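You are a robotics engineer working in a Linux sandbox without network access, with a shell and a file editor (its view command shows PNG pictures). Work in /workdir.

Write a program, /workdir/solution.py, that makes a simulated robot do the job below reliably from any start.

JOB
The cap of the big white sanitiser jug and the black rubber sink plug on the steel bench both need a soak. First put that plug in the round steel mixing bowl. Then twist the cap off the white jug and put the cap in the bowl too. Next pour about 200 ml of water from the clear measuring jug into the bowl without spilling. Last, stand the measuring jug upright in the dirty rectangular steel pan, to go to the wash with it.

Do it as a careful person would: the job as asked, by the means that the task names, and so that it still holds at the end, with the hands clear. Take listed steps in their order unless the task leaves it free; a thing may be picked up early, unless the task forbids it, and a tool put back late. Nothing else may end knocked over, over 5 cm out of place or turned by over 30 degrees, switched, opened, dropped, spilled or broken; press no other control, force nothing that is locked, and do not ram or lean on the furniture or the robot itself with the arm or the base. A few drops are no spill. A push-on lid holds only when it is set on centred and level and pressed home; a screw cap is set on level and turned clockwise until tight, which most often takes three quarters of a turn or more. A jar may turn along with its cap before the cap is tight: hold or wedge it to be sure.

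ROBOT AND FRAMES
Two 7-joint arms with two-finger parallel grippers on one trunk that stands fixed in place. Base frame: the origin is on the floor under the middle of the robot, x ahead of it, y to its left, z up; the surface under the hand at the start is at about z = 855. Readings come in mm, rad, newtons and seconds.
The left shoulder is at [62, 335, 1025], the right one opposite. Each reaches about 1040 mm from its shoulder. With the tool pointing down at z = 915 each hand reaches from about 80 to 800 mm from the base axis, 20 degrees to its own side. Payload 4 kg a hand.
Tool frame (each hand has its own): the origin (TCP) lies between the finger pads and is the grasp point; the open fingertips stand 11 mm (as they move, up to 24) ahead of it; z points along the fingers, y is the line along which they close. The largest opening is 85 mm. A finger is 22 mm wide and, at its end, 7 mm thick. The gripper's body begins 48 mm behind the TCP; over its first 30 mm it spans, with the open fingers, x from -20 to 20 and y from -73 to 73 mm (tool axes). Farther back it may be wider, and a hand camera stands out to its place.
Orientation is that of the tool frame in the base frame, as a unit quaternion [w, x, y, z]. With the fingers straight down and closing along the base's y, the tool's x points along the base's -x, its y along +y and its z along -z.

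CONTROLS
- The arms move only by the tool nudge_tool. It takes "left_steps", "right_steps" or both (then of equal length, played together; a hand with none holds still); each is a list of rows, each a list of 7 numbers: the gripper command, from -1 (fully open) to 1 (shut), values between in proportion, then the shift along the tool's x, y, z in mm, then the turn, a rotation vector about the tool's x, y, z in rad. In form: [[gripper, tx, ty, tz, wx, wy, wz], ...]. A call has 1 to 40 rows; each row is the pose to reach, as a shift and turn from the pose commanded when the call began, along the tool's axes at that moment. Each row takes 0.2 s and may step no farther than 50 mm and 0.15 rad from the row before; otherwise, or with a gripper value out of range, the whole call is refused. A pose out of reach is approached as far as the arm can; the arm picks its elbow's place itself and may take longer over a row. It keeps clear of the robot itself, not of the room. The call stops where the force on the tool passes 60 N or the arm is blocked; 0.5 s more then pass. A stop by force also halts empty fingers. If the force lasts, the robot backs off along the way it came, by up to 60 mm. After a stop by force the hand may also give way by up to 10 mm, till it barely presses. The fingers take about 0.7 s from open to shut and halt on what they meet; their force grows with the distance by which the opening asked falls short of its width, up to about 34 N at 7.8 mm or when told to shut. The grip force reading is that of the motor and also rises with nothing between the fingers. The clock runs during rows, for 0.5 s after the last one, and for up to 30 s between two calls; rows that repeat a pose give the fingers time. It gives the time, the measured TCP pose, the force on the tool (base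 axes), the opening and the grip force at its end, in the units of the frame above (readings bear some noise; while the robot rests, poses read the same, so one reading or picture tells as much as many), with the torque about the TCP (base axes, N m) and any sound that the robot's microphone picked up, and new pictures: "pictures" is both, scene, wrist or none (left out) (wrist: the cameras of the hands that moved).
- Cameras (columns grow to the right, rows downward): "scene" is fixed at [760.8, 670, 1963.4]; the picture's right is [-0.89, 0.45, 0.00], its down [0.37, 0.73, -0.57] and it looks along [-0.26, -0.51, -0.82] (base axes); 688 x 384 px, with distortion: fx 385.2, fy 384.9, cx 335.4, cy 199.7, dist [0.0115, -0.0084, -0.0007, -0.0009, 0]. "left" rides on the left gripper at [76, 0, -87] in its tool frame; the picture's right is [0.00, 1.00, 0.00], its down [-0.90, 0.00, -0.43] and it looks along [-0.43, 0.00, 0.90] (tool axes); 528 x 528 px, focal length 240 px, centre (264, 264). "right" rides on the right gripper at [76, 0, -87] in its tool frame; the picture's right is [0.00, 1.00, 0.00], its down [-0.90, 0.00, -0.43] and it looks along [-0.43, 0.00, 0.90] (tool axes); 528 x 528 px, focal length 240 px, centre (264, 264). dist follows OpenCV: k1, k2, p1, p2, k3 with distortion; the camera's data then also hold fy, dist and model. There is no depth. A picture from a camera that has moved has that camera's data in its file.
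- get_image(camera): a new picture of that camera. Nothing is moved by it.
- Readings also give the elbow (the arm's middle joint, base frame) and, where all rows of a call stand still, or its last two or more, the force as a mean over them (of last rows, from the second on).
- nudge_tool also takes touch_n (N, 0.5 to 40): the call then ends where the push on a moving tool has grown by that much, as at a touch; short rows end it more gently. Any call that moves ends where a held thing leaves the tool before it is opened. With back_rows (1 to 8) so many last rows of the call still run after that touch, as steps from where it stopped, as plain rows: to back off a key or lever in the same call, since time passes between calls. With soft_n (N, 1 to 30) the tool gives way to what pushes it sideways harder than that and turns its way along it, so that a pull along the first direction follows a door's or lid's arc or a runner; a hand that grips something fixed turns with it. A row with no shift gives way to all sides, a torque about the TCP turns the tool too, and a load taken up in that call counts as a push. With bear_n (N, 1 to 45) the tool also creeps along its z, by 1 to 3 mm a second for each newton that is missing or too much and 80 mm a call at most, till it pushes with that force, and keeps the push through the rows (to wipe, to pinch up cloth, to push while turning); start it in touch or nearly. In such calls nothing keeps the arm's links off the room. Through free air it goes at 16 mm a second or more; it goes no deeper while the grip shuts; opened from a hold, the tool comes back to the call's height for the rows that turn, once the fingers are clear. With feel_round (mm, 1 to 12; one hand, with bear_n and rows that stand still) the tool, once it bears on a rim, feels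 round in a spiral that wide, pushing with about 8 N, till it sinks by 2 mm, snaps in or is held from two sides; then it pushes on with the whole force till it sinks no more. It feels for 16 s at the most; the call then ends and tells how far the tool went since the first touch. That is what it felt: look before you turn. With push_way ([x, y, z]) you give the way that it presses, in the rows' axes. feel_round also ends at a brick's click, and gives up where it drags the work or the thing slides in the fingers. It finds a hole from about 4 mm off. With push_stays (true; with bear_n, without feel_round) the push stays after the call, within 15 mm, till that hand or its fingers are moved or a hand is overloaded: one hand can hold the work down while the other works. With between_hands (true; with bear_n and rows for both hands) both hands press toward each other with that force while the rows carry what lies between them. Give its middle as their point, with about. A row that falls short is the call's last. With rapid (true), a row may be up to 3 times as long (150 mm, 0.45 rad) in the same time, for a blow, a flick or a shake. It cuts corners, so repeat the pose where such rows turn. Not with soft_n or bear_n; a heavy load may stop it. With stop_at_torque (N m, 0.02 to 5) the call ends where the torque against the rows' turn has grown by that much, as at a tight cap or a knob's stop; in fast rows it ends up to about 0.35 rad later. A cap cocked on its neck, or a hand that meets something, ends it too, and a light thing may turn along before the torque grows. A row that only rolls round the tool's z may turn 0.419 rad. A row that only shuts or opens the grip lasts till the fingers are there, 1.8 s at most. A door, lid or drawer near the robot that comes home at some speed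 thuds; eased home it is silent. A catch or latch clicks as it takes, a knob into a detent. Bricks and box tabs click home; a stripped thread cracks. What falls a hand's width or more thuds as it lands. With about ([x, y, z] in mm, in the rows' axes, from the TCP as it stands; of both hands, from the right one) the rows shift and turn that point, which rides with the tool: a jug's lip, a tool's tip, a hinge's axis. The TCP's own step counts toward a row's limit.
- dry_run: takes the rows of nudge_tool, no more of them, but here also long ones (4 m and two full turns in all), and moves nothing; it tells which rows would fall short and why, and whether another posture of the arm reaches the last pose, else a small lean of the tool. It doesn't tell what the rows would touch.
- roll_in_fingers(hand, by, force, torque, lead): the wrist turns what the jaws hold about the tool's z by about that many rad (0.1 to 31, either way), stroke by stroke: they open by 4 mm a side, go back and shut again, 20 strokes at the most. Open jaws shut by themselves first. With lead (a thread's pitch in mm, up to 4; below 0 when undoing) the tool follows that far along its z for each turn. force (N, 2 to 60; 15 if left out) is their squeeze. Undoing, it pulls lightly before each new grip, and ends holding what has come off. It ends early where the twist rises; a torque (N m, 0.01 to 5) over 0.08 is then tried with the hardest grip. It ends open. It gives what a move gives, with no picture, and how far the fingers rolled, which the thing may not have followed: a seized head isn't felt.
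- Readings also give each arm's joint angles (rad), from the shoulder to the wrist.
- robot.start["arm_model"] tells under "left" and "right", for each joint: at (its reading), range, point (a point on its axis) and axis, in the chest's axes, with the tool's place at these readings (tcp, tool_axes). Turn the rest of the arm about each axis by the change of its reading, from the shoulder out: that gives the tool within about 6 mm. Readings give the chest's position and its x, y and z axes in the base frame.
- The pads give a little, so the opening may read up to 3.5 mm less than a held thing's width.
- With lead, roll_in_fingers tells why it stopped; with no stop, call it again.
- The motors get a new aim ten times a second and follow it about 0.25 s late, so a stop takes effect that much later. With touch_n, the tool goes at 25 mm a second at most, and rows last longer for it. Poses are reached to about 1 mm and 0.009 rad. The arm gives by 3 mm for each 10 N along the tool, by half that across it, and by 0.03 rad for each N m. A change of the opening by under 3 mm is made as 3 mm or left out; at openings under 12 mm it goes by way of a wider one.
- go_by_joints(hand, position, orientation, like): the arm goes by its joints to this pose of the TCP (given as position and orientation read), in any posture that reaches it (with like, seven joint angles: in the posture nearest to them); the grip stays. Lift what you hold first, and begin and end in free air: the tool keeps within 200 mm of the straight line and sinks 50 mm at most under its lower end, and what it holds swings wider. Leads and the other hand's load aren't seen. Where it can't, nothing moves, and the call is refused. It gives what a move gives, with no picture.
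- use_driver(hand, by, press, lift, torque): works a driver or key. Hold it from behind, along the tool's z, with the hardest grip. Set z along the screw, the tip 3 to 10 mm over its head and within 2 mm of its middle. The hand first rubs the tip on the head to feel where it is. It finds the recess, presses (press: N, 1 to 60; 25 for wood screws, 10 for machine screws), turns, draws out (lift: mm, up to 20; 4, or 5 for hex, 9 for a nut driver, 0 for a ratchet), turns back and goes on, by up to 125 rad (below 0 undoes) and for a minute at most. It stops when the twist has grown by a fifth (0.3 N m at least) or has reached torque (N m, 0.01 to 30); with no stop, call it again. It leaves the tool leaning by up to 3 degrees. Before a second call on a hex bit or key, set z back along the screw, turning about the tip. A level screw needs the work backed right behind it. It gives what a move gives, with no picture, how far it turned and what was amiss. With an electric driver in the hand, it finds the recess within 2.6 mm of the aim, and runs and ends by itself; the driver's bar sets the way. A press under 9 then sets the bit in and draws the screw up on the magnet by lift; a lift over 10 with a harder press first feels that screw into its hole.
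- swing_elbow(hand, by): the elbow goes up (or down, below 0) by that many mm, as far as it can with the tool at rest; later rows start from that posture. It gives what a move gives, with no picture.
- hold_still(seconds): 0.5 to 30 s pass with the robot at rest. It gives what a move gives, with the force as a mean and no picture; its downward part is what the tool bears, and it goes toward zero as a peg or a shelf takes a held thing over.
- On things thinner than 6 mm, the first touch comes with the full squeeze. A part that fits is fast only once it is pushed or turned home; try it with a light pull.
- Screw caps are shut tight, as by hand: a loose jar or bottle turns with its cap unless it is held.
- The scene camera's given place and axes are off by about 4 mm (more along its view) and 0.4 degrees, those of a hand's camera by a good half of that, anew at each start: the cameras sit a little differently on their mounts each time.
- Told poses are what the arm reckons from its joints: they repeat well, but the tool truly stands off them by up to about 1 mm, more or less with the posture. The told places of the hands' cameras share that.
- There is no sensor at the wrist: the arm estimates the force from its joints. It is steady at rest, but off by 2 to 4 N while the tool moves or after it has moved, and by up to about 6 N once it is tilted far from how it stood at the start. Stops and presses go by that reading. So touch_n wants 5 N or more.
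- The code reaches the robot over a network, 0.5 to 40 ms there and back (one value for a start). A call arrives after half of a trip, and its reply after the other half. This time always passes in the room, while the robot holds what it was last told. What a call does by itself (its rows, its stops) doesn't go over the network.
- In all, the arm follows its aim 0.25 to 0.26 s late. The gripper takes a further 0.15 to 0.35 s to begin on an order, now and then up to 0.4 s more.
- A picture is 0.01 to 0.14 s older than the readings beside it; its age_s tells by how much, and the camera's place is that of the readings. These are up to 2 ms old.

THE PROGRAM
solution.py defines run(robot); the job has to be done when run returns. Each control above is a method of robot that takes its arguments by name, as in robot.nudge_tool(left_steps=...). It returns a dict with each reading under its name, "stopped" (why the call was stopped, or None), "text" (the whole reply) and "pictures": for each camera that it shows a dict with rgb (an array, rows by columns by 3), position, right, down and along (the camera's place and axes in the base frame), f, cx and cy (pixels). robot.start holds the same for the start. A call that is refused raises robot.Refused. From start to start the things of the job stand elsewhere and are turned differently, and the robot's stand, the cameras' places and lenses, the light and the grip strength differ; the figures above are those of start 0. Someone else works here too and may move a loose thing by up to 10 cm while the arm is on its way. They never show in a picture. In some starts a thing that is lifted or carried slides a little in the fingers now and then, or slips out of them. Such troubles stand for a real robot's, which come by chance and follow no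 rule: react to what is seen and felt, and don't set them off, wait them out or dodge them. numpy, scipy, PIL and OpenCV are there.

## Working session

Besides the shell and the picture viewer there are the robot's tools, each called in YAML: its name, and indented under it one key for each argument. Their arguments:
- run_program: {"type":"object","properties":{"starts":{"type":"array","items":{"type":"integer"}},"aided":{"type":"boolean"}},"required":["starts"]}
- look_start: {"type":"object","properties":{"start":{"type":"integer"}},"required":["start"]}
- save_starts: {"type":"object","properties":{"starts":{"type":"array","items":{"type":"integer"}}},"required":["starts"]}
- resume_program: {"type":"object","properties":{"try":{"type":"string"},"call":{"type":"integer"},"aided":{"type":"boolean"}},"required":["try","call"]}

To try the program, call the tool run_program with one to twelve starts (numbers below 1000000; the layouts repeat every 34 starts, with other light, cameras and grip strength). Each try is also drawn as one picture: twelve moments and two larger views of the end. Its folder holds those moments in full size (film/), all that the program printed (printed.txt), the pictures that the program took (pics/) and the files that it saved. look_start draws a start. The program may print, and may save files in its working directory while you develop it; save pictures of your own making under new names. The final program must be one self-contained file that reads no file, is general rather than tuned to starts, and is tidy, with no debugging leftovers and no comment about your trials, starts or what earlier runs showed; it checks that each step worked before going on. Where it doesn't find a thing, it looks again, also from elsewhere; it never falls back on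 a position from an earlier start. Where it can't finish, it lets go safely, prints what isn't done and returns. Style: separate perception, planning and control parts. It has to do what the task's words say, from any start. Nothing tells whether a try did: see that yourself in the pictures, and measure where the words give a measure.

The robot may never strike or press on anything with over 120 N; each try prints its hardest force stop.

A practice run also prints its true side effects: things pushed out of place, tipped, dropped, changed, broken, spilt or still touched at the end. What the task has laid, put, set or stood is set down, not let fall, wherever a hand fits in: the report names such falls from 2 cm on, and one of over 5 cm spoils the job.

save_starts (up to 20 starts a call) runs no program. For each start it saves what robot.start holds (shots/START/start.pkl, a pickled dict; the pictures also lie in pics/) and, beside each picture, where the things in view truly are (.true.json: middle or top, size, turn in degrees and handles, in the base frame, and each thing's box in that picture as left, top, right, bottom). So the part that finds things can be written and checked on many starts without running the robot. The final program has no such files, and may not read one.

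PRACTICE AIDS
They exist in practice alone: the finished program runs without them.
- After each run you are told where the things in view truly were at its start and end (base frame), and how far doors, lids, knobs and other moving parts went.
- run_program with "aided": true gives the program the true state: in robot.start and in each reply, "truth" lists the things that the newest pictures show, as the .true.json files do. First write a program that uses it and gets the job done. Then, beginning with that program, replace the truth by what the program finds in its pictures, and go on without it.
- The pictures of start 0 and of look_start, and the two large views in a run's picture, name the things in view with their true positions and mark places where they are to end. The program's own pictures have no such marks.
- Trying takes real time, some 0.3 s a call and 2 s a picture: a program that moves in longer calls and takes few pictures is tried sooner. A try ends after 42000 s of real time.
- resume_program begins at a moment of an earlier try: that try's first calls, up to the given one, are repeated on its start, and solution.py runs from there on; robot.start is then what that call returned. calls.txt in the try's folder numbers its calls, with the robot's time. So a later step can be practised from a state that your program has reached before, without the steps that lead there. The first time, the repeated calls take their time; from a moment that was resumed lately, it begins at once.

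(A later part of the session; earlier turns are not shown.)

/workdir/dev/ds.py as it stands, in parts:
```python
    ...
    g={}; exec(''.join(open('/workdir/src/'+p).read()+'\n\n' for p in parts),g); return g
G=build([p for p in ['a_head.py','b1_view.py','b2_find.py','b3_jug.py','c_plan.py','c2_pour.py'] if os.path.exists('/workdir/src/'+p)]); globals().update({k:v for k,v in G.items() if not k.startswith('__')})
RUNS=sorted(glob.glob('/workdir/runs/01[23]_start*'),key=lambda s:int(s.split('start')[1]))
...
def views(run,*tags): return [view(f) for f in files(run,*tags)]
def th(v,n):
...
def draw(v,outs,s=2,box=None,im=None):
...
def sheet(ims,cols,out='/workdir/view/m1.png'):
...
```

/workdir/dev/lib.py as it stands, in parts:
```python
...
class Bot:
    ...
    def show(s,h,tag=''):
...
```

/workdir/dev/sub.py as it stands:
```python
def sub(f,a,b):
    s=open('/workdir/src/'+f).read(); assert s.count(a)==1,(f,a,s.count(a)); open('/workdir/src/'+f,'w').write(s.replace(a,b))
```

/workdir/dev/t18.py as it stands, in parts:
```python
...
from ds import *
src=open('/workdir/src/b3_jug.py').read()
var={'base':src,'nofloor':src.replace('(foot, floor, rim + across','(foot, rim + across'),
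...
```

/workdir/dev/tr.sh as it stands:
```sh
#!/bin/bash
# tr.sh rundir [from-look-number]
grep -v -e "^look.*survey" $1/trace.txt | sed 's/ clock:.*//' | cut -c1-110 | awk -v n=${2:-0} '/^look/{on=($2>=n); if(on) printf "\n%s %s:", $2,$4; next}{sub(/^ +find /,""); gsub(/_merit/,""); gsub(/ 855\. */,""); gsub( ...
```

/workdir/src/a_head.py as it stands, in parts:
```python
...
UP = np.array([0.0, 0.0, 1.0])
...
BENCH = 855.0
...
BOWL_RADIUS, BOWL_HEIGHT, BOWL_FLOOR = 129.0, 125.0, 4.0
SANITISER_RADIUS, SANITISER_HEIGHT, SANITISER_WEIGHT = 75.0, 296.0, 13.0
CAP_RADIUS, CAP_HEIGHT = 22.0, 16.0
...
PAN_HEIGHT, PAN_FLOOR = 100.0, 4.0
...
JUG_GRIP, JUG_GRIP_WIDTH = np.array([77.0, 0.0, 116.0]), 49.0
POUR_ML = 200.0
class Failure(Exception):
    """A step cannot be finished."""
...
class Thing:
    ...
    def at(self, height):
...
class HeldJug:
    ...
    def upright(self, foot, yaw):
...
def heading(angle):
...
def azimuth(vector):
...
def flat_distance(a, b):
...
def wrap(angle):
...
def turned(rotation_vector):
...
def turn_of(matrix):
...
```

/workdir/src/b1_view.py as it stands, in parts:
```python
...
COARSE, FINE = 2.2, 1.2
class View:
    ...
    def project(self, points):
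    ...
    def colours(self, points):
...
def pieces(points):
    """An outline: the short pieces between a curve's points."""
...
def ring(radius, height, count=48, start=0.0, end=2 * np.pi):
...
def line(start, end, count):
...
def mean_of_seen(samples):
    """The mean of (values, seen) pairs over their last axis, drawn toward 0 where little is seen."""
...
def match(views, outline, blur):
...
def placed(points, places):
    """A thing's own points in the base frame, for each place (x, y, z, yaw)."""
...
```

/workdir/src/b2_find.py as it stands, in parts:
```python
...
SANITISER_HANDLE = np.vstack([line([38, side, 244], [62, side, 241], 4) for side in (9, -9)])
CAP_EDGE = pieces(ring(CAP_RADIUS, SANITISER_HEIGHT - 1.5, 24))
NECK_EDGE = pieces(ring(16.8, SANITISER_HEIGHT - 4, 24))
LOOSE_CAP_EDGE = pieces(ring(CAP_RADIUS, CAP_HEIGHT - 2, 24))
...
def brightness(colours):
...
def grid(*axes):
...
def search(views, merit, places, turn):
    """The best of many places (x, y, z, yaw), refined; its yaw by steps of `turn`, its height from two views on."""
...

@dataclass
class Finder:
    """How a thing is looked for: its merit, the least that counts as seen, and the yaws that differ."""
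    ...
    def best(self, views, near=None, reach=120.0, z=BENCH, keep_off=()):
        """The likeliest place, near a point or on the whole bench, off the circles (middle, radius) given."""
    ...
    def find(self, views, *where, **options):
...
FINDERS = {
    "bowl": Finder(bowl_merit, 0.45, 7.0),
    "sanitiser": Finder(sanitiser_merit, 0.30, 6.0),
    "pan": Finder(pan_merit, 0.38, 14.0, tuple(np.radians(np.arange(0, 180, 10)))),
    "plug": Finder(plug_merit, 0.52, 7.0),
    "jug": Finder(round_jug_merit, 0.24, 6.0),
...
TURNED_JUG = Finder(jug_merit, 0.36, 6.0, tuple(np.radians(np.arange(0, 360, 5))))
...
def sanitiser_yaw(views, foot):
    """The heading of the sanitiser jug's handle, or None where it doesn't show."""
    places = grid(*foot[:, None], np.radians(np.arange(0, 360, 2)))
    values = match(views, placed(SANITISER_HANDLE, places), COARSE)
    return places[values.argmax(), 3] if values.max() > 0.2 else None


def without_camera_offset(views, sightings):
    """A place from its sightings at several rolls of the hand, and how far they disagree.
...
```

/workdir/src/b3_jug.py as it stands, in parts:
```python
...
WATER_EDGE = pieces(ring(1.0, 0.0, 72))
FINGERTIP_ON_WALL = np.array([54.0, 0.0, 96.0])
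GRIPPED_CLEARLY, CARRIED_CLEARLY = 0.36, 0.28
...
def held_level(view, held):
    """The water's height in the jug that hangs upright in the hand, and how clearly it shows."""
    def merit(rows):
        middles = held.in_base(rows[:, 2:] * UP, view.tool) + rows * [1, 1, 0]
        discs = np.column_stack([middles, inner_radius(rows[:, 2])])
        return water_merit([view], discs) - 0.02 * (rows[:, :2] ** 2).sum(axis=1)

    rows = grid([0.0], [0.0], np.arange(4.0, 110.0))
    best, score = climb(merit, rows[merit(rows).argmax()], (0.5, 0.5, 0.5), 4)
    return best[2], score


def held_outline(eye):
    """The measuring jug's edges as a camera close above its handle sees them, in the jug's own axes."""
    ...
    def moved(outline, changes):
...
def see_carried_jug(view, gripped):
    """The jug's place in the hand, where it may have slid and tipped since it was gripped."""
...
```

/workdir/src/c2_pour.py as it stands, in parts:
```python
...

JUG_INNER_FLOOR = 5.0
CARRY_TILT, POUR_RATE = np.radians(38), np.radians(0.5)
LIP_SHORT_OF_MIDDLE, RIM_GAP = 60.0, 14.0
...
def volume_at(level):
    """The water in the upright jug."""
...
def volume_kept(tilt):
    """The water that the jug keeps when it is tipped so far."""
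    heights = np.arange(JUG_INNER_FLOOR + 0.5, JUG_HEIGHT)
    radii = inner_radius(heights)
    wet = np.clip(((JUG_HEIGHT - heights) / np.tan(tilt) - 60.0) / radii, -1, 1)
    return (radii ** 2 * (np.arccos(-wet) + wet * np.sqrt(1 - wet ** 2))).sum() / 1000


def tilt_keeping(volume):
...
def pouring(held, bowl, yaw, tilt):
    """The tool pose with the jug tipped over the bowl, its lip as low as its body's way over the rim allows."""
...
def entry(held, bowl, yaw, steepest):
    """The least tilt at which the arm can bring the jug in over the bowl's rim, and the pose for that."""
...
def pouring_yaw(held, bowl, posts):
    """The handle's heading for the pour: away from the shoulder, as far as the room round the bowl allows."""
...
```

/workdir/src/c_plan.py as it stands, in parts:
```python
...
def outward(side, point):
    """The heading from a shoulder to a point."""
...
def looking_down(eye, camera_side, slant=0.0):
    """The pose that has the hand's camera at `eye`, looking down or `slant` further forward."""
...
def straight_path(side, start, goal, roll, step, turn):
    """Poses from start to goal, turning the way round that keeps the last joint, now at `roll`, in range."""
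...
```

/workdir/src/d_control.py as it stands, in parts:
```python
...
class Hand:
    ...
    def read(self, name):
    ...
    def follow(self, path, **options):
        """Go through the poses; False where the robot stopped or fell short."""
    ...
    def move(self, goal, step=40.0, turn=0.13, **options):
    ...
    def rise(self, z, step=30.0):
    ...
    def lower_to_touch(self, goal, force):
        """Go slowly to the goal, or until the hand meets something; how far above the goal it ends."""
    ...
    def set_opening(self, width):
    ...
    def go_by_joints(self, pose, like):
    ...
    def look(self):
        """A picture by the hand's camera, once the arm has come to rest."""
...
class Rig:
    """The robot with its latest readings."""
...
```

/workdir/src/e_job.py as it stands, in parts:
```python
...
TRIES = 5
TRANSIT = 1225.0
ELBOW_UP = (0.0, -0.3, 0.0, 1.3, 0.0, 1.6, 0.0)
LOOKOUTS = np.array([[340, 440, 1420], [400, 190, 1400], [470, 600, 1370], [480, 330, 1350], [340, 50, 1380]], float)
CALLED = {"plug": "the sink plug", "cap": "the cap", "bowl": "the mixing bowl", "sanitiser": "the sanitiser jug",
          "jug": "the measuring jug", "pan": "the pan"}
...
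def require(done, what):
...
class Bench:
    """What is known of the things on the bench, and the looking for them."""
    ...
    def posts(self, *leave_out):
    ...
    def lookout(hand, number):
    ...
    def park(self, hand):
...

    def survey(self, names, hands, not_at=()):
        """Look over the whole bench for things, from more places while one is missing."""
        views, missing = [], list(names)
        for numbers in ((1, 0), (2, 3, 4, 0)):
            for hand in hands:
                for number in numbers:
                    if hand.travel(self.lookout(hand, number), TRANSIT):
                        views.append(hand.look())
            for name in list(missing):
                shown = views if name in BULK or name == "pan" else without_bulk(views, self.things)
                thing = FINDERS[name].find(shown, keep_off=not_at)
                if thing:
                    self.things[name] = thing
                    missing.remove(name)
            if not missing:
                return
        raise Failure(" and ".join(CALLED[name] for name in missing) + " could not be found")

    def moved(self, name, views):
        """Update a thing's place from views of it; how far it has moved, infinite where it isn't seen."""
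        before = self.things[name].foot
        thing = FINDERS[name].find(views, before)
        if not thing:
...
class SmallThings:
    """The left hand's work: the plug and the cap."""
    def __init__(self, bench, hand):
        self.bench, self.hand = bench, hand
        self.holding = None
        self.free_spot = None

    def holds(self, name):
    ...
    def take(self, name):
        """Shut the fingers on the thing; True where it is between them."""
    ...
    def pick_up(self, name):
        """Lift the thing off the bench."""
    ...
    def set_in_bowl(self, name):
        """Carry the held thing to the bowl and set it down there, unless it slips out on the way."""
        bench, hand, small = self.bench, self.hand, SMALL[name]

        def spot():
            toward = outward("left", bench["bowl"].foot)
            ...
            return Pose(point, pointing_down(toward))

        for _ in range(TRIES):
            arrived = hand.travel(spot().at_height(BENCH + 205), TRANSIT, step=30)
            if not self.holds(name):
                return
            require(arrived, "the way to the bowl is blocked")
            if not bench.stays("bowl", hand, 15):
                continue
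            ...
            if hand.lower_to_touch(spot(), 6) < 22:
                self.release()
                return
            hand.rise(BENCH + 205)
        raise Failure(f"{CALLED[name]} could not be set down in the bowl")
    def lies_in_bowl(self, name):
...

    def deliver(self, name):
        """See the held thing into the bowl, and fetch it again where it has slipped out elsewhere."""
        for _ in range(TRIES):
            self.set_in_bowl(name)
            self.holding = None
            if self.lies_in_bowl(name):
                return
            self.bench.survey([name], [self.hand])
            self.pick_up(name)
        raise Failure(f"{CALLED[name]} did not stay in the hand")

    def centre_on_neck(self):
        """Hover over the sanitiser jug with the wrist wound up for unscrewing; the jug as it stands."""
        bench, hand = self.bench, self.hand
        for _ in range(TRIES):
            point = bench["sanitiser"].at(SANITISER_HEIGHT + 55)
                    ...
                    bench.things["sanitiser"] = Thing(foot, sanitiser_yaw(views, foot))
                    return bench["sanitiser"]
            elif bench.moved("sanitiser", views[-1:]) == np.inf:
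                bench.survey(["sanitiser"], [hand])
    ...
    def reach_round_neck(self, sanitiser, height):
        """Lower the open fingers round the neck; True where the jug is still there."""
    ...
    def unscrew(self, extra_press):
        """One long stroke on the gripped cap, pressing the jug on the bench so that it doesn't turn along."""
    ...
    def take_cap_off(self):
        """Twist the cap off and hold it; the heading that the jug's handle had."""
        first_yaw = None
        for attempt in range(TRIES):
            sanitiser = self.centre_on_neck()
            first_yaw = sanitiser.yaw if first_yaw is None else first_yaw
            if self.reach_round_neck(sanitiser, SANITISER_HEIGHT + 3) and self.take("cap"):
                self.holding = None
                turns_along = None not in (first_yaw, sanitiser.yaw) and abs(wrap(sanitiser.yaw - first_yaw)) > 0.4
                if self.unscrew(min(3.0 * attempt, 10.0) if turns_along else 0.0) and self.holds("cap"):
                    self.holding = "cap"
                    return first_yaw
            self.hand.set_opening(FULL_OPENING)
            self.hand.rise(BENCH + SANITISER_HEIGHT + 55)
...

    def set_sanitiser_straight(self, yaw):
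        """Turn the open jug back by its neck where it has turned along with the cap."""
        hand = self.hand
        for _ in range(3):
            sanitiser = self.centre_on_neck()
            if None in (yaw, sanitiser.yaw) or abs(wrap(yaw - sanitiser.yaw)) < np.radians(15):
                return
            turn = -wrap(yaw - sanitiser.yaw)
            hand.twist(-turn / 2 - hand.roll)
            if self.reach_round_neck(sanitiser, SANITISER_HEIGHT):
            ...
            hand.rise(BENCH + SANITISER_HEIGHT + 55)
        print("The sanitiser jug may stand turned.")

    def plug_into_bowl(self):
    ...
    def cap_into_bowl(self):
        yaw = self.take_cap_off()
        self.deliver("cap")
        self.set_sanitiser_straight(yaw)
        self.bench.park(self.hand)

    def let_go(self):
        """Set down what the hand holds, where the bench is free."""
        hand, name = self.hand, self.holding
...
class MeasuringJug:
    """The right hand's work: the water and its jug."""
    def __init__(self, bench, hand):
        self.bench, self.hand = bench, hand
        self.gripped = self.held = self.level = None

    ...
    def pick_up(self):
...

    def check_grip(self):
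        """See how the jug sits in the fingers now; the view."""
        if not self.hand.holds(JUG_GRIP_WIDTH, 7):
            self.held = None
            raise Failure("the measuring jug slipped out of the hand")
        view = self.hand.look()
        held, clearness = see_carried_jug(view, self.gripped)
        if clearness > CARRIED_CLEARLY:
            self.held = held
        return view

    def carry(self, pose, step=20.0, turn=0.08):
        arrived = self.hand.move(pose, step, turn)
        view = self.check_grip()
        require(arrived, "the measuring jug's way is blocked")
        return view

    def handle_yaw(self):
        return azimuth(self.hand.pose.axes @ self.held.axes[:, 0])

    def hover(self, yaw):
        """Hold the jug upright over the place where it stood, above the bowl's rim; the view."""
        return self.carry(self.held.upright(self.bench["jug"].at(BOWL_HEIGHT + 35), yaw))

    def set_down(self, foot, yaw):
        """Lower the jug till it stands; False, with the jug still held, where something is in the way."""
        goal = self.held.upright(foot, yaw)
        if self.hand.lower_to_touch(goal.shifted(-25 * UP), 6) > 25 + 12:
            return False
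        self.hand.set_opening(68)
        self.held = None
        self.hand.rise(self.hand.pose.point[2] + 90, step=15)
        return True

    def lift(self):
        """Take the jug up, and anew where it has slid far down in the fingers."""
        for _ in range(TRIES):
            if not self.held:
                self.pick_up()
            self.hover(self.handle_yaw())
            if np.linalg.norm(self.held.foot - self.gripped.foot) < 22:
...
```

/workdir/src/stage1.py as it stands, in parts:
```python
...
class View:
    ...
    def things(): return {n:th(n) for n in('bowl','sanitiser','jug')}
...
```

View /workdir/view/m1.png

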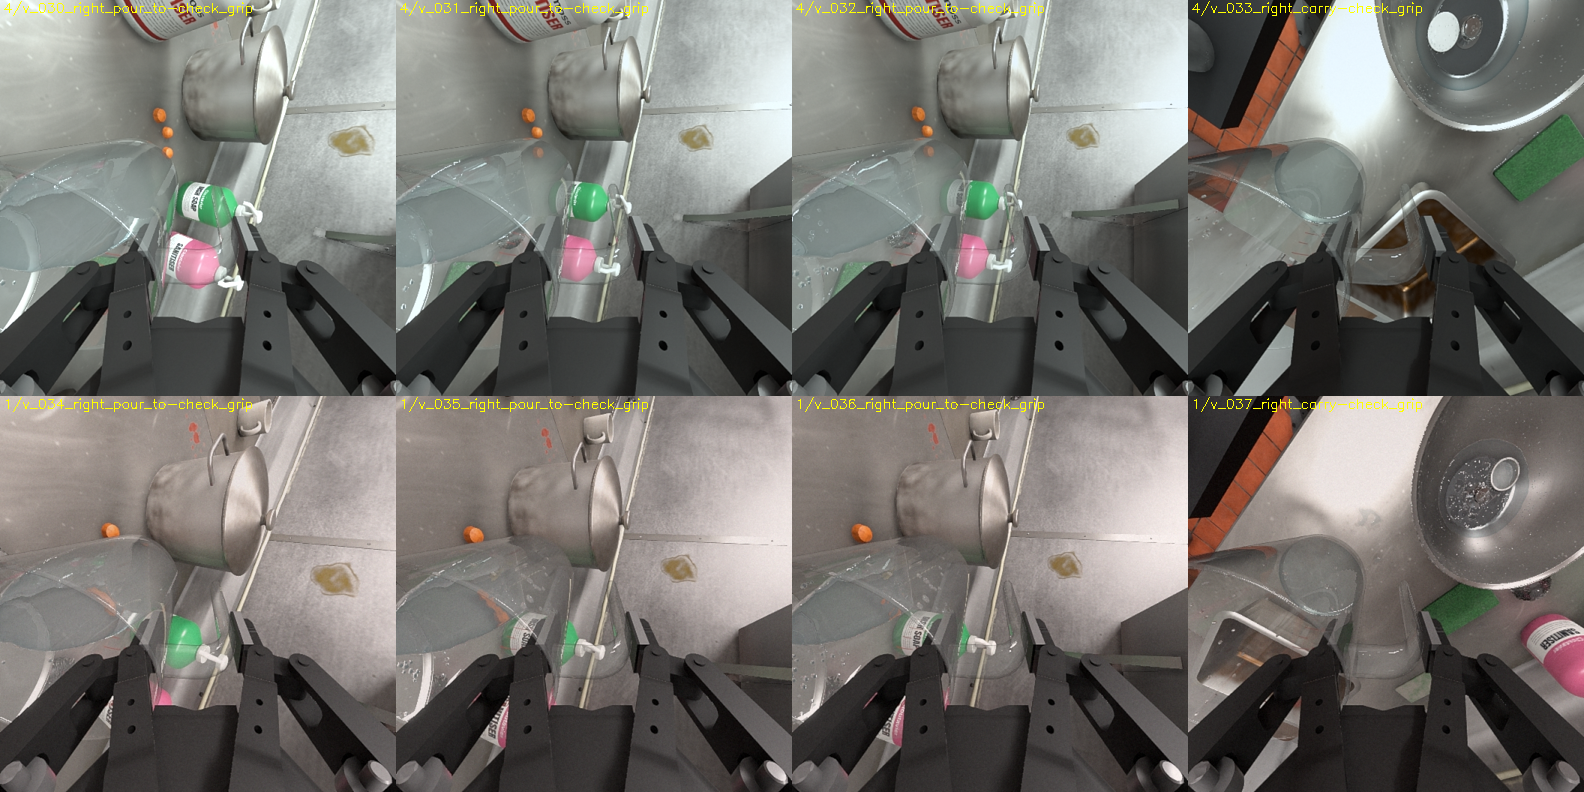

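```bash
cd /workdir; dev/tr.sh runs/017_start1 9 | head -16; cat > dev/t22.py <<'E'
import sys; sys.path.insert(0,'/workdir/dev')
from ds import *
ims=[]
for run in sorted(glob.glob('/workdir/runs/01[67]_start*')):
    vs=views(run,'centre_on_neck'); o=[]
    for k in range(0,min(len(vs),9)-2,3):
        w=vs[k:k+3]
        if abs(w[2].state['clock']-w[0].state['clock'])>25: continue
        T=th(w[0],'sanitiser'); T0=w[0].truth['white sanitiser jug']; foot=np.array([*T0['centre'][:2],BENCH])-2*heading(T.yaw)
        s=[FINDERS['sanitiser'].best([v],foot,20) for v in w]; f,m=without_camera_offset(w,s)
        places = grid(*f[:, None], np.radians(np.arange(0, 360, 2))); val=match(w, placed(SANITISER_HANDLE, places), COARSE)
        o.append(f"err {np.degrees(wrap(places[val.argmax(),3]-T.yaw)):.0f} sc {val.max():.2f} mis {m:.1f}")
        if run.endswith('017_start1') and k<6:
            for v in w:
                c=v.project(f+240*UP); ims.append(draw(v,[placed(SANITISER_HANDLE,places[val.argmax()][None])[0],placed(SANITISER_HANDLE,np.array([[*f,T.yaw]]))[0]],1.7,(c[0]-115,c[1]-115,230,230)))
    print(run[-11:],' | '.join(o))
sheet(ims,3)
E
python dev/t22.py
```

```text
9 centre_on_neck: sanitiser [416.12 330.06] 0.0 0.52;
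10 centre_on_neck: sanitiser [418.94 329.31] 0.0 0.57;
11 centre_on_neck: sanitiser [418.56 325.38] 0.0 0.63;
12 reach_round_neck: sanitiser [417.84 325.2 ] 0.0 0.5;  short left [ 417.7 327.5 1166.2] [-0.32 0.12 -0.38 1.35 0.04 1.67 -2.61]; left_position: [417.7, 327.5, 1166.2]; left_orientation: [0.002, 0.286, 0.958, -0.003]; left_wrist_force: [-0.8, 1.1, -1.6]; left_moment: [-0.3, -0.15, -0.12]; left_opening: 43.7; left_finger_force: 29.3; left_joint angles: [-0.319, 0.124, -0.375, 1.351, 0.038, 1.674, -2.609]; left_elbow: [104;
13 set_in_bowl-stays: bowl [577.19 79.75] 0.0 0.77;
14 lies_in_bowl: bowl [578.69 87.44] 0.0 0.86; leaning_cap [543.69 100.5 866. ] 269.18 0.88;
15 centre_on_neck: sanitiser [416.34 329.52] 0.0 0.52;
16 centre_on_neck: sanitiser [419.53 327.64] 0.0 0.63;
17 centre_on_neck: sanitiser [418.21 324.83] 0.0 0.62;
18 reach_round_neck: sanitiser [417.99 329.5 ] 0.0 0.54;
19 centre_on_neck: sanitiser [415.18 328.56] 0.0 0.54;
20 centre_on_neck: sanitiser [418.93 327.06] 0.0 0.61;
21 centre_on_neck: sanitiser [417.8 323.31] 0.0 0.61;
22 inspect:
23 inspect:
/016_start1 err -15 sc 0.43 mis 0.5
016_start13 err -1 sc 0.51 mis 0.1
016_start15 err -2 sc 0.46 mis 0.1 | err -1 sc 0.47 mis 0.3
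016_start19 err 0 sc 0.61 mis 0.3
016_start20 err 2 sc 0.49 mis 0.0 | err 10 sc 0.66 mis 0.1 | err 2 sc 0.64 mis 0.2
016_start26 err 5 sc 0.40 mis 0.2 | err -9 sc 0.52 mis 0.1 | err 3 sc 0.51 mis 0.4
/016_start4 err -12 sc 0.44 mis 0.0
/016_start6 err 1 sc 0.52 mis 0.2
/017_start1 err -15 sc 0.43 mis 0.4 | err 0 sc 0.41 mis 0.5 | err -14 sc 0.44 mis 0.3
017_start13 err -1 sc 0.47 mis 0.2 | err -1 sc 0.55 mis 0.3
017_start15 err 0 sc 0.51 mis 0.1 | err -1 sc 0.46 mis 0.4
017_start19 err 0 sc 0.61 mis 0.2 | err -2 sc 0.65 mis 0.4
017_start20 err 4 sc 0.50 mis 0.1 | err 2 sc 0.58 mis 0.1
/017_start4 err -12 sc 0.44 mis 0.2 | err 2 sc 0.51 mis 0.3
/017_start5 err 1 sc 0.69 mis 0.1 | err 1 sc 0.71 mis 0.2
```

View /workdir/view/m1.png

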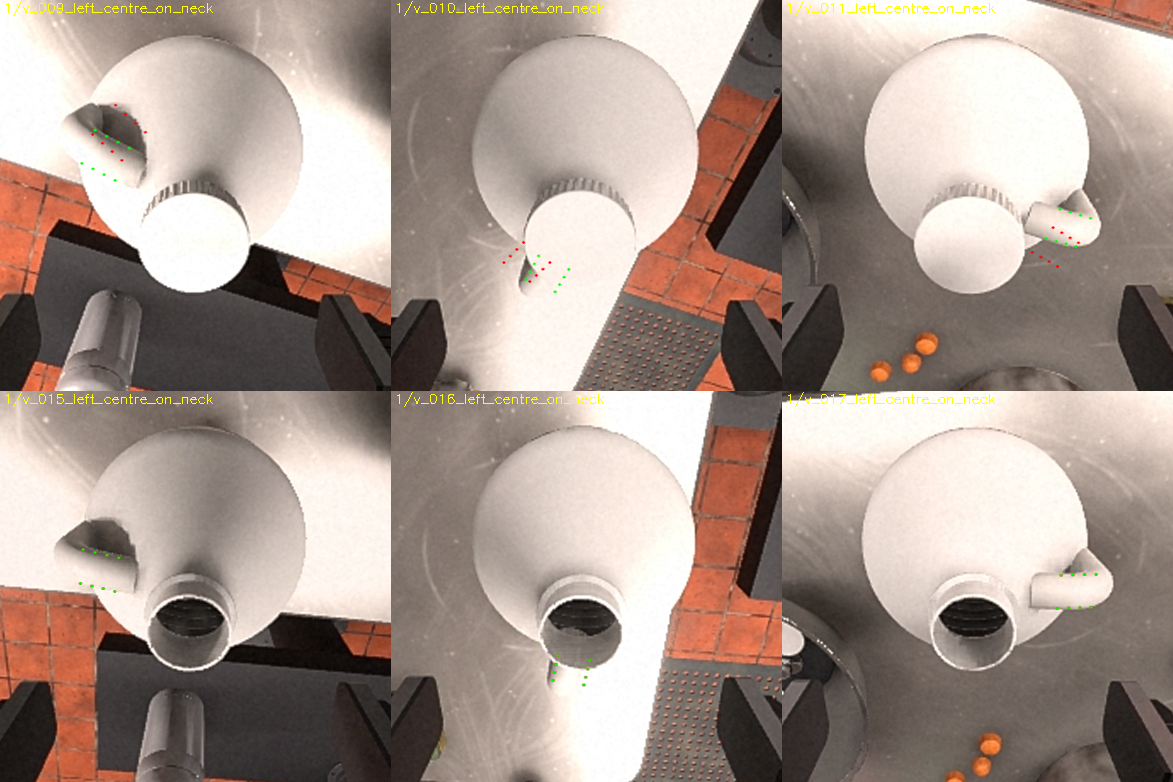

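```bash
cd /workdir; cat > dev/t23.py <<'E'
import sys; sys.path.insert(0,'/workdir/dev')
from ds import *
sets=[]
for run in sorted(glob.glob('/workdir/runs/01[67]_start*')):
    vs=views(run,'centre_on_neck')
    for k in range(0,min(len(vs),6)-2,3):
        w=vs[k:k+3]
        if abs(w[2].state['clock']-w[0].state['clock'])<25: sets.append(w)
for run in RUNS: sets.append(views(run,'cap_v1','cap_v2','cap_v3'))
def sides(a,b,n,w=9): return [line([a[0],s,a[1]],[b[0],s,b[1]],n) for s in (w,-w)]
M={'old':SANITISER_HANDLE,
 'long':np.vstack(sides((34,244),(68,240),6)),
 'end':np.vstack(sides((34,244),(68,240),6)+[line([32,-6,249],[32,6,249],3)]),
 'end2':np.vstack(sides((34,244),(68,240),6)+[line([30,-6,250],[30,6,250],3)]),
 'both':np.vstack(sides((34,244),(68,240),6)+[line([32,-6,249],[32,6,249],3),line([77,-4,238],[77,4,238],3)])}
TOP=np.linspace([38,0,253],[64,0,249],5)
res={}
for w in sets:
    T=th(w[0],'sanitiser'); T0=w[0].truth['white sanitiser jug']; foot=np.array([*T0['centre'][:2],BENCH])-2*heading(T.yaw)
    s=[FINDERS['sanitiser'].best([v],foot,8) for v in w]; f,m=without_camera_offset(w,s)
    places = grid(*f[:, None], np.radians(np.arange(0, 360, 2)))
    lit=[]
    for v in w:
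        c,seen=v.colours(placed(TOP,places)); b=brightness(c); lit.append((np.clip(b/np.percentile(b,75),0,1),seen))
    lit=mean_of_seen(lit)
    for n,o in M.items():
        for blur in (COARSE,FINE):
            val=match(w,placed(o,places),blur)
            for k,x in (('',val),('+lit',val*lit**3)):
                res.setdefault((n,blur,k),[]).append((np.degrees(wrap(places[x.argmax(),3]-T.yaw)),x.max()))
for k,r in res.items():
    r=np.array(r); print(k,'worst',np.sort(abs(r[:,0]))[-5:].round(),'sd',r[:,0].std().round(1),'min sc',r[:,1].min().round(2))
E
python dev/t23.py
```

```text
('old', 2.2, '') worst [10. 12. 12. 15. 15.] sd 4.8 min sc 0.35
('old', 2.2, '+lit') worst [ 4.  4.  4.  5. 10.] sd 2.3 min sc 0.23
('old', 1.2, '') worst [ 3.  4.  4. 11. 15.] sd 3.1 min sc 0.37
('old', 1.2, '+lit') worst [ 3.  4.  4.  7. 10.] sd 2.3 min sc 0.25
('long', 2.2, '') worst [ 9. 10. 12. 12. 13.] sd 4.2 min sc 0.3
('long', 2.2, '+lit') worst [4. 4. 5. 5. 8.] sd 2.2 min sc 0.19
('long', 1.2, '') worst [10. 11. 12. 13. 15.] sd 4.6 min sc 0.34
('long', 1.2, '+lit') worst [ 4.  4.  4.  5. 10.] sd 2.4 min sc 0.21
('end', 2.2, '') worst [11. 11. 12. 12. 15.] sd 4.7 min sc 0.18
('end', 2.2, '+lit') worst [ 4.  4.  5.  5. 10.] sd 2.5 min sc 0.13
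('end', 1.2, '') worst [ 9. 10. 11. 12. 15.] sd 4.2 min sc 0.2
('end', 1.2, '+lit') worst [ 4.  4.  5.  6. 10.] sd 2.5 min sc 0.14
('end2', 2.2, '') worst [11. 11. 12. 12. 13.] sd 4.3 min sc 0.22
('end2', 2.2, '+lit') worst [4. 4. 5. 5. 8.] sd 2.2 min sc 0.15
('end2', 1.2, '') worst [ 6.  6.  9. 11. 12.] sd 3.3 min sc 0.23
('end2', 1.2, '+lit') worst [ 4.  4.  4.  5. 10.] sd 2.4 min sc 0.16
('both', 2.2, '') worst [ 4.  4.  5.  8. 11.] sd 2.9 min sc 0.18
('both', 2.2, '+lit') worst [4. 5. 5. 5. 6.] sd 2.2 min sc 0.14
('both', 1.2, '') worst [ 4.  4.  5.  6. 11.] sd 2.6 min sc 0.19
('both', 1.2, '+lit') worst [4. 4. 5. 5. 6.] sd 2.2 min sc 0.14
```

```bash
cd /workdir; python - <<'E'
import sys; sys.path.insert(0,'dev')
from sub import sub
sub('b2_find.py','''CAP_EDGE = pieces(ring(CAP_RADIUS, SANITISER_HEIGHT - 1.5, 24))
NECK''','''SANITISER_HANDLE_TOP = np.linspace([38.0, 0.0, 253.0], [64.0, 0.0, 249.0], 5)
CAP_EDGE = pieces(ring(CAP_RADIUS, SANITISER_HEIGHT - 1.5, 24))
NECK''')
sub('b2_find.py','''    """The heading of the sanitiser jug's handle, or None where it doesn't show."""
    places = grid(*foot[:, None], np.radians(np.arange(0, 360, 2)))
    values = match(views, placed(SANITISER_HANDLE, places), COARSE)
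    return places[values.argmax(), 3] if values.max() > 0.2 else None
''','''    """The heading of the sanitiser jug's handle, told from its shadow by its lit top; None where it doesn't show."""
    places = grid(*foot[:, None], np.radians(np.arange(0, 360, 2)))
    lit = []
    for view in views:
        colours, seen = view.colours(placed(SANITISER_HANDLE_TOP, places))
        light = brightness(colours)
        lit.append((np.minimum(light / (np.percentile(light, 75) + 1), 1), seen))
    values = match(views, placed(SANITISER_HANDLE, places), COARSE) * mean_of_seen(lit) ** 3
    return places[values.argmax(), 3] if values.max() > 0.15 else None


def cap_is_on(views, foot):
    capped, uncapped = (match(views, placed(top, np.append(foot, 0.0)), COARSE)[0] for top in (CAP_EDGE, NECK_EDGE))
    return uncapped < max(capped, 0.3)
''')
sub('c2_pour.py','''JUG_INNER_FLOOR = 5.0
''','''JUG_INNER_FLOOR, JUG_OVERFLOW_RADIUS = 5.0, 61.2
''')
sub('c2_pour.py','np.tan(tilt) - 60.0)','np.tan(tilt) - JUG_OVERFLOW_RADIUS)')
sub('b3_jug.py','''    return best[2], score


def held_outline''','''    return best[2] + ROUNDED_WATER_EDGE, score


def held_outline''')
sub('b3_jug.py','''FINGERTIP_ON_WALL = ''','''ROUNDED_WATER_EDGE = 2.0
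FINGERTIP_ON_WALL = ''')
sub('a_head.py','''@dataclass
class Thing:''','''class Slipped(Failure):
    """A carried thing has left the fingers."""


@dataclass
class Thing:''')

sub('e_job.py','''        """Carry the held thing to the bowl and set it down there, unless it slips out on the way."""''',
'''        """Carry the held thing to the bowl and set it down there; False where it slips out on the way."""''')
sub('e_job.py','''            if not self.holds(name):
                return
            require(arrived, "the way to the bowl is blocked")''','''            if not self.holds(name):
                return False
            require(arrived, "the way to the bowl is blocked")''')
sub('e_job.py','''                self.release()
                return
''','''                self.release()
                return True
''')
sub('e_job.py','''    def deliver(self, name):
        """See the held thing into the bowl, and fetch it again where it has slipped out elsewhere."""
        for _ in range(TRIES):
            self.set_in_bowl(name)
            self.holding = None
            if self.lies_in_bowl(name):
                return
            self.bench.survey([name], [self.hand])
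            self.pick_up(name)
        raise Failure(f"{CALLED[name]} did not stay in the hand")
''','''    def deliver(self, name):
        """See the held thing into the bowl, and fetch it again where it has slipped out elsewhere."""
        for _ in range(TRIES):
            let_go_in_bowl = self.set_in_bowl(name)
            self.holding = None
            if self.lies_in_bowl(name):
                return
            if name == "cap" and self.centre_on_neck()[1]:
                self.take_cap_off()
            elif not self.bench.search([name], [self.hand]):
                self.pick_up(name)
            else:
                return require(let_go_in_bowl, f"{CALLED[name]} slipped out and could not be found")
        raise Failure(f"{CALLED[name]} did not stay in the hand")
''')
sub('e_job.py','''    def survey(self, names, hands, not_at=()):
        """Look over the whole bench for things, from more places while one is missing."""
''','''    def search(self, names, hands, not_at=()):
        """Look over the whole bench for things, from more places while one is missing; those not found."""
''')
sub('e_job.py','''            if not missing:
                return
        raise Failure(" and ".join(CALLED[name] for name in missing) + " could not be found")
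''','''            if not missing:
                break
        return missing

    def survey(self, names, hands, not_at=()):
        missing = self.search(names, hands, not_at)
        require(not missing, " and ".join(CALLED[name] for name in missing) + " could not be found")
''')
sub('e_job.py','''wound up for unscrewing; the jug as it stands."""''','''wound up for unscrewing; the jug, and if its cap is on."""''')
sub('e_job.py','''                    return bench["sanitiser"]
''','''                    return bench["sanitiser"], cap_is_on(views, foot)
''')
sub('e_job.py','''        """Twist the cap off and hold it; the heading that the jug's handle had."""
        first_yaw = None
        for attempt in range(TRIES):
            sanitiser = self.centre_on_neck()
            first_yaw = sanitiser.yaw if first_yaw is None else first_yaw
            if self.reach_round_neck(sanitiser, SANITISER_HEIGHT + 3) and self.take("cap"):
                self.holding = None
                turns_along = None not in (first_yaw, sanitiser.yaw) and abs(wrap(sanitiser.yaw - first_yaw)) > 0.4
                if self.unscrew(min(3.0 * attempt, 10.0) if turns_along else 0.0) and self.holds("cap"):
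                    self.holding = "cap"
                    return first_yaw
''','''        """Twist the cap off and lift it."""
        for attempt in range(TRIES):
            sanitiser, capped = self.centre_on_neck()
            if attempt and not capped:
                return
            if self.sanitiser_yaw is None:
                self.sanitiser_yaw = sanitiser.yaw
            if self.reach_round_neck(sanitiser, SANITISER_HEIGHT + 3) and self.take("cap"):
                self.holding = None
                turns_along = abs(self.sanitiser_turn()) > 0.4
                if self.unscrew(min(3.0 * attempt, 10.0) if turns_along else 0.0) and self.holds("cap"):
                    self.holding = "cap"
                    return
''')
sub('e_job.py','''    def set_sanitiser_straight(self, yaw):
        """Turn the open jug back by its neck where it has turned along with the cap."""
        hand = self.hand
        for _ in range(3):
            sanitiser = self.centre_on_neck()
            if None in (yaw, sanitiser.yaw) or abs(wrap(yaw - sanitiser.yaw)) < np.radians(15):
                return
            turn = -wrap(yaw - sanitiser.yaw)
''','''    def sanitiser_turn(self):
        """How far the sanitiser jug was last seen turned from how it stood."""
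        yaws = self.bench["sanitiser"].yaw, self.sanitiser_yaw
        return 0.0 if None in yaws else wrap(yaws[0] - yaws[1])

    def set_sanitiser_straight(self):
        """Turn the open jug back by its neck where it has turned along with the cap."""
        hand = self.hand
        for _ in range(3):
            sanitiser, _ = self.centre_on_neck()
            turn = self.sanitiser_turn()
            if abs(turn) < np.radians(18):
                return
''')
sub('e_job.py','''        print("The sanitiser jug may stand turned.")
''','''        raise Failure("the sanitiser jug could not be turned back")
''')
sub('e_job.py','''        yaw = self.take_cap_off()
        self.deliver("cap")
        self.set_sanitiser_straight(yaw)
''','''        self.take_cap_off()
        self.deliver("cap")
        try:
            self.set_sanitiser_straight()
        except Failure as trouble:
            print(f"The sanitiser jug may stand turned: {trouble}.")
''')
sub('e_job.py','''        self.holding = None
        self.free_spot = None
''','''        self.holding = self.free_spot = self.sanitiser_yaw = None
''')
# moved() replaces the Thing, so keep the handle's heading apart
sub('e_job.py','''            if self.reach_round_neck(sanitiser, SANITISER_HEIGHT + 3) and self.take("cap"):
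                self.holding = None
                turns_along = abs(self.sanitiser_turn()) > 0.4
''','''            turns_along = abs(self.sanitiser_turn(sanitiser)) > 0.4
            if self.reach_round_neck(sanitiser, SANITISER_HEIGHT + 3) and self.take("cap"):
                self.holding = None
''')
sub('e_job.py','''    def sanitiser_turn(self):
        """How far the sanitiser jug was last seen turned from how it stood."""
        yaws = self.bench["sanitiser"].yaw, self.sanitiser_yaw
        return 0.0 if None in yaws else wrap(yaws[0] - yaws[1])
''','''    def sanitiser_turn(self, sanitiser):
        """How far the sanitiser jug has turned since it was first seen closely."""
        return 0.0 if None in (sanitiser.yaw, self.sanitiser_yaw) else wrap(sanitiser.yaw - self.sanitiser_yaw)
''')
sub('e_job.py','turn = self.sanitiser_turn()','turn = self.sanitiser_turn(sanitiser)')

s=open('src/e_job.py').read()
a=s.index('    def check_grip(self):'); 
s=s[:a]+'''    def check_grip(self):
        """See how the jug sits in the fingers now; the view."""
        if not self.hand.holds(JUG_GRIP_WIDTH, 7):
            self.held = None
            raise Slipped("the measuring jug slipped out of the hand")
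        view = self.hand.look()
        held, clearness = see_carried_jug(view, self.gripped)
        if clearness > CARRIED_CLEARLY:
            self.held = held
        return view

    def carry(self, pose, step=20.0, turn=0.08):
        arrived = self.hand.move(pose, step, turn)
        view = self.check_grip()
        require(arrived, "the measuring jug's way is blocked")
        return view

    def handle_yaw(self):
        return azimuth(self.hand.pose.axes @ self.held.axes[:, 0])

    def hover(self, yaw):
        """Hold the jug upright over the place where it stood, higher than the bowl's rim; the view."""
        return self.carry(self.held.upright(self.bench["jug"].at(CARRY_HEIGHT), yaw))

    def lower(self, foot, yaw):
        """Lower the jug till it stands; False where something is in the way."""
        return self.hand.lower_to_touch(self.held.upright(foot - 25 * UP, yaw), 6) < 25 + 12

    def release(self):
        self.hand.set_opening(68)
        self.held = None
        self.hand.rise(max(self.hand.pose.point[2] + 30, BENCH + 215), step=15)

    def lift(self):
        """Take the jug up, and anew where it has slid far down in the fingers."""
        for _ in range(TRIES):
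            if not self.held:
                self.pick_up()
            self.hover(self.handle_yaw())
            if np.linalg.norm(self.held.foot - self.gripped.foot) < 25:
                return
            if self.lower(self.bench["jug"].foot, self.handle_yaw()):
                self.release()
        raise Failure("the measuring jug does not sit well in the fingers")

    def with_jug(self, action):
        """Do something with the jug in the hand, until it is done; a jug that slips out is looked for."""
        for _ in range(TRIES):
            try:
                self.lift()
                if action():
                    return True
            except Slipped:
                self.release()
        return False

    def bring_over_bowl(self, steepest):
        """Hold the jug tipped over the bowl, short of spilling; its yaw and tilt."""
        bench = self.bench
        for _ in range(TRIES):
            yaw = pouring_yaw(self.held, bench["bowl"], bench.posts("bowl", "jug"))
            self.hover(yaw)
            tilt, pose = entry(self.held, bench["bowl"], yaw, steepest)
            view = self.carry(pose, turn=0.06)
            distance = bench.moved("bowl", [view, bench.rig.left.look()])
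            if distance < 15:
                return yaw, tilt
            if distance == np.inf:
                self.hover(yaw)
                bench.survey(["bowl"], [bench.rig.left])
        raise Failure("the bowl could not be made out for the pour")

    def tip(self, yaw, start, end, rate):
        count = int(abs(end - start) / rate) + 1
        tilts = np.linspace(start, end, count + 1)[1:]
        return self.hand.follow(pouring(self.held, self.bench["bowl"], yaw, tilt) for tilt in tilts)

    def pour_once(self):
        """Tip the jug slowly to where it keeps all but the water asked for; True where that much is seen gone."""
        if self.keep is None:
            self.keep = volume_at(self.level) - POUR_ML
        first_drop, last_tilt = tilt_keeping(volume_at(self.level)), tilt_keeping(self.keep)
        yaw, carried = self.bring_over_bowl(first_drop - np.radians(9))
        free = self.tip(yaw, carried, first_drop - np.radians(4), np.radians(1.5))
        for aim in (last_tilt - np.radians(2.5), last_tilt, last_tilt):
            self.check_grip()
            tilt = self.held.tilt(self.hand.pose)
            if free and aim > tilt + np.radians(0.4):
                free = self.tip(yaw, tilt, aim, POUR_RATE)
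        self.tip(yaw, self.held.tilt(self.hand.pose), carried, np.radians(3))
        self.hand.move(entry(self.held, self.bench["bowl"], yaw, carried)[1], 15, 0.06)
        level, clearness = held_level(self.hover(yaw), self.held)
        return volume_at(level) < self.keep + 45 if clearness > 0.3 else free

    def pour(self):
        require(self.with_jug(self.pour_once), "too little water was seen to leave the measuring jug")

    def set_in_pan(self):
        """Stand the jug in the pan and let go; True where it is then seen standing there."""
        bench, hand = self.bench, self.hand
        for _ in range(TRIES):
            yaw = outward("right", bench["pan"].foot) + np.pi
            above = self.held.upright(bench["pan"].at(CARRY_HEIGHT) - 20 * heading(yaw), yaw)
            distance = bench.moved("pan", [self.carry(above, 25, 0.1)])
            if distance == np.inf:
                bench.survey(["pan"], [hand])
            if distance > 25:
                continue
            foot = bench["pan"].at(PAN_FLOOR) - 20 * heading(yaw)
            if self.lower(foot, yaw) and not 40 < bench.moved("pan", [hand.look()]) < np.inf:
                self.release()
                return self.stands_in_pan(foot, yaw)
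            hand.rise(above.point[2], step=15)
        raise Failure("the measuring jug could not be set down in the pan")

    def stands_in_pan(self, foot, yaw):
        bench, hand = self.bench, self.hand
        for back, aside in ((110, 0), (40, 80), (40, -80)):
            eye = foot + back * heading(yaw) + aside * heading(yaw + np.pi / 2) + 350 * UP
            hand.move(looking_down(eye, yaw + np.pi))
            view = hand.look()
            bench.moved("pan", [view])
            jug = TURNED_JUG.find([view], foot, 24, z=foot[2])
            if jug:
                bench.things["jug"] = Thing(np.append(jug.foot[:2], BENCH), jug.yaw)
                return flat_distance(jug.foot, bench["pan"].foot) < 85
        raise Failure("the measuring jug is not seen standing in the pan")

    def stand_in_pan(self):
        require(self.with_jug(self.set_in_pan), "the measuring jug could not be stood in the pan")
        self.bench.park(self.hand)

    def let_go(self):
        """Stand the held jug back where it stood."""
        if self.held:
            yaw = self.handle_yaw()
            self.hand.rise(BENCH + 290, step=15)
            self.hand.move(self.held.upright(self.bench["jug"].at(CARRY_HEIGHT), yaw), 20, 0.08)
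            self.lower(self.bench["jug"].foot, yaw)
            self.release()


def run(robot):
    rig = Rig(robot)
    bench = Bench(rig)
    small, jug = SmallThings(bench, rig.left), MeasuringJug(bench, rig.right)

    def look_round():
        for hand in (rig.left, rig.right):
            try:
                hand.go_by_joints(bench.lookout(hand, 0), ELBOW_UP)
            except robot.Refused:
                bench.park(hand)
        bench.survey(["bowl", "sanitiser", "pan", "plug", "jug"], [rig.left, rig.right])

    def give_up():
        for worker in (small, jug):
            try:
                worker.let_go()
                bench.park(worker.hand)
            except (Failure, robot.Refused) as trouble:
                print(f"While letting go: {trouble}.")

    steps = [("find the things", look_round), ("put the plug in the bowl", small.plug_into_bowl),
             ("put the cap in the bowl", small.cap_into_bowl), ("pour the water", jug.pour),
             ("stand the measuring jug in the pan", jug.stand_in_pan)]
    for number, (_, step) in enumerate(steps):
        try:
            step()
        except (Failure, robot.Refused) as trouble:
            print(f"Stopped: {trouble}. Not done: " + "; ".join(what for what, _ in steps[number:]) + ".")
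            return give_up()
    print("Done.")
'''
s=s.replace("self.gripped = self.held = self.level = None","self.gripped = self.held = self.level = self.keep = None")
s=s.replace("TRANSIT = 1225.0\n","TRANSIT, CARRY_HEIGHT = 1225.0, BOWL_HEIGHT + 35\n")
open('src/e_job.py','w').write(s)
E
cat > src/z_cyc.py <<'E'
def run(robot):
    rig = Rig(robot); bench = Bench(rig); small, jug = SmallThings(bench, rig.left), MeasuringJug(bench, rig.right); L, R = rig.left, rig.right
    for hand in (L, R): hand.go_by_joints(bench.lookout(hand, 0), ELBOW_UP)
    bench.survey(["bowl", "sanitiser", "pan", "plug", "jug"], [L, R])
    _c = Rig.call; out = []
    def call(self, control, **a):
        r = _c(self, control, **a)
        if 'left the tool' in (r.get('stopped') or ''): print('SLIP', out, r['clock'], r['left_position'], r['right_position'])
        return r
    Rig.call = call
    try:
        for name in ('plug', 'cap'):
            if name == 'cap': small.take_cap_off()
            else: small.pick_up(name)
            for i in range(4):
                out[:] = [name, i]
                L.rise(TRANSIT)
                if small.holds(name): small.let_go()
                else: print('lost', name, i); L.look(); print(T['sink plug' if name == 'plug' else 'lid']); small.deliver(name); break
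                L.rise(1100); bench.things[name] = Thing(small.free_spot); small.pick_up(name)
            else: small.deliver(name)
        bench.park(L); print('jug')
        for i in range(3):
            out[:] = ['jug', i]; jug.lift(); y = jug.handle_yaw()
            if i == 0:
                yaw = pouring_yaw(jug.held, bench['bowl'], bench.posts('bowl', 'jug')); jug.hover(yaw)
                t, pose = entry(jug.held, bench['bowl'], yaw, tilt_keeping(volume_at(jug.level)) - np.radians(9)); s = R.pose
                path = straight_path('right', s, pose, R.roll, 60, .15) + [pouring(jug.held, bench['bowl'], yaw, x) for x in np.arange(t, 1.42, .08)]
                r = robot.dry_run(right_steps=[[1.0, *map(float, s.axes.T @ (p.point - s.point)), *map(float, turn_of(s.axes.T @ p.axes))] for p in path])
                print('entry', round(np.degrees(t)), len(path), r['text'][:150]); jug.hover(y)
            if i < 2: jug.lower(bench['jug'].foot, y); jug.release()
        jug.stand_in_pan(); print('ok')
    except Failure as e: print('FAIL', out, e)
E
src/build.sh z_log z_cyc
```

```text
(no output)
```

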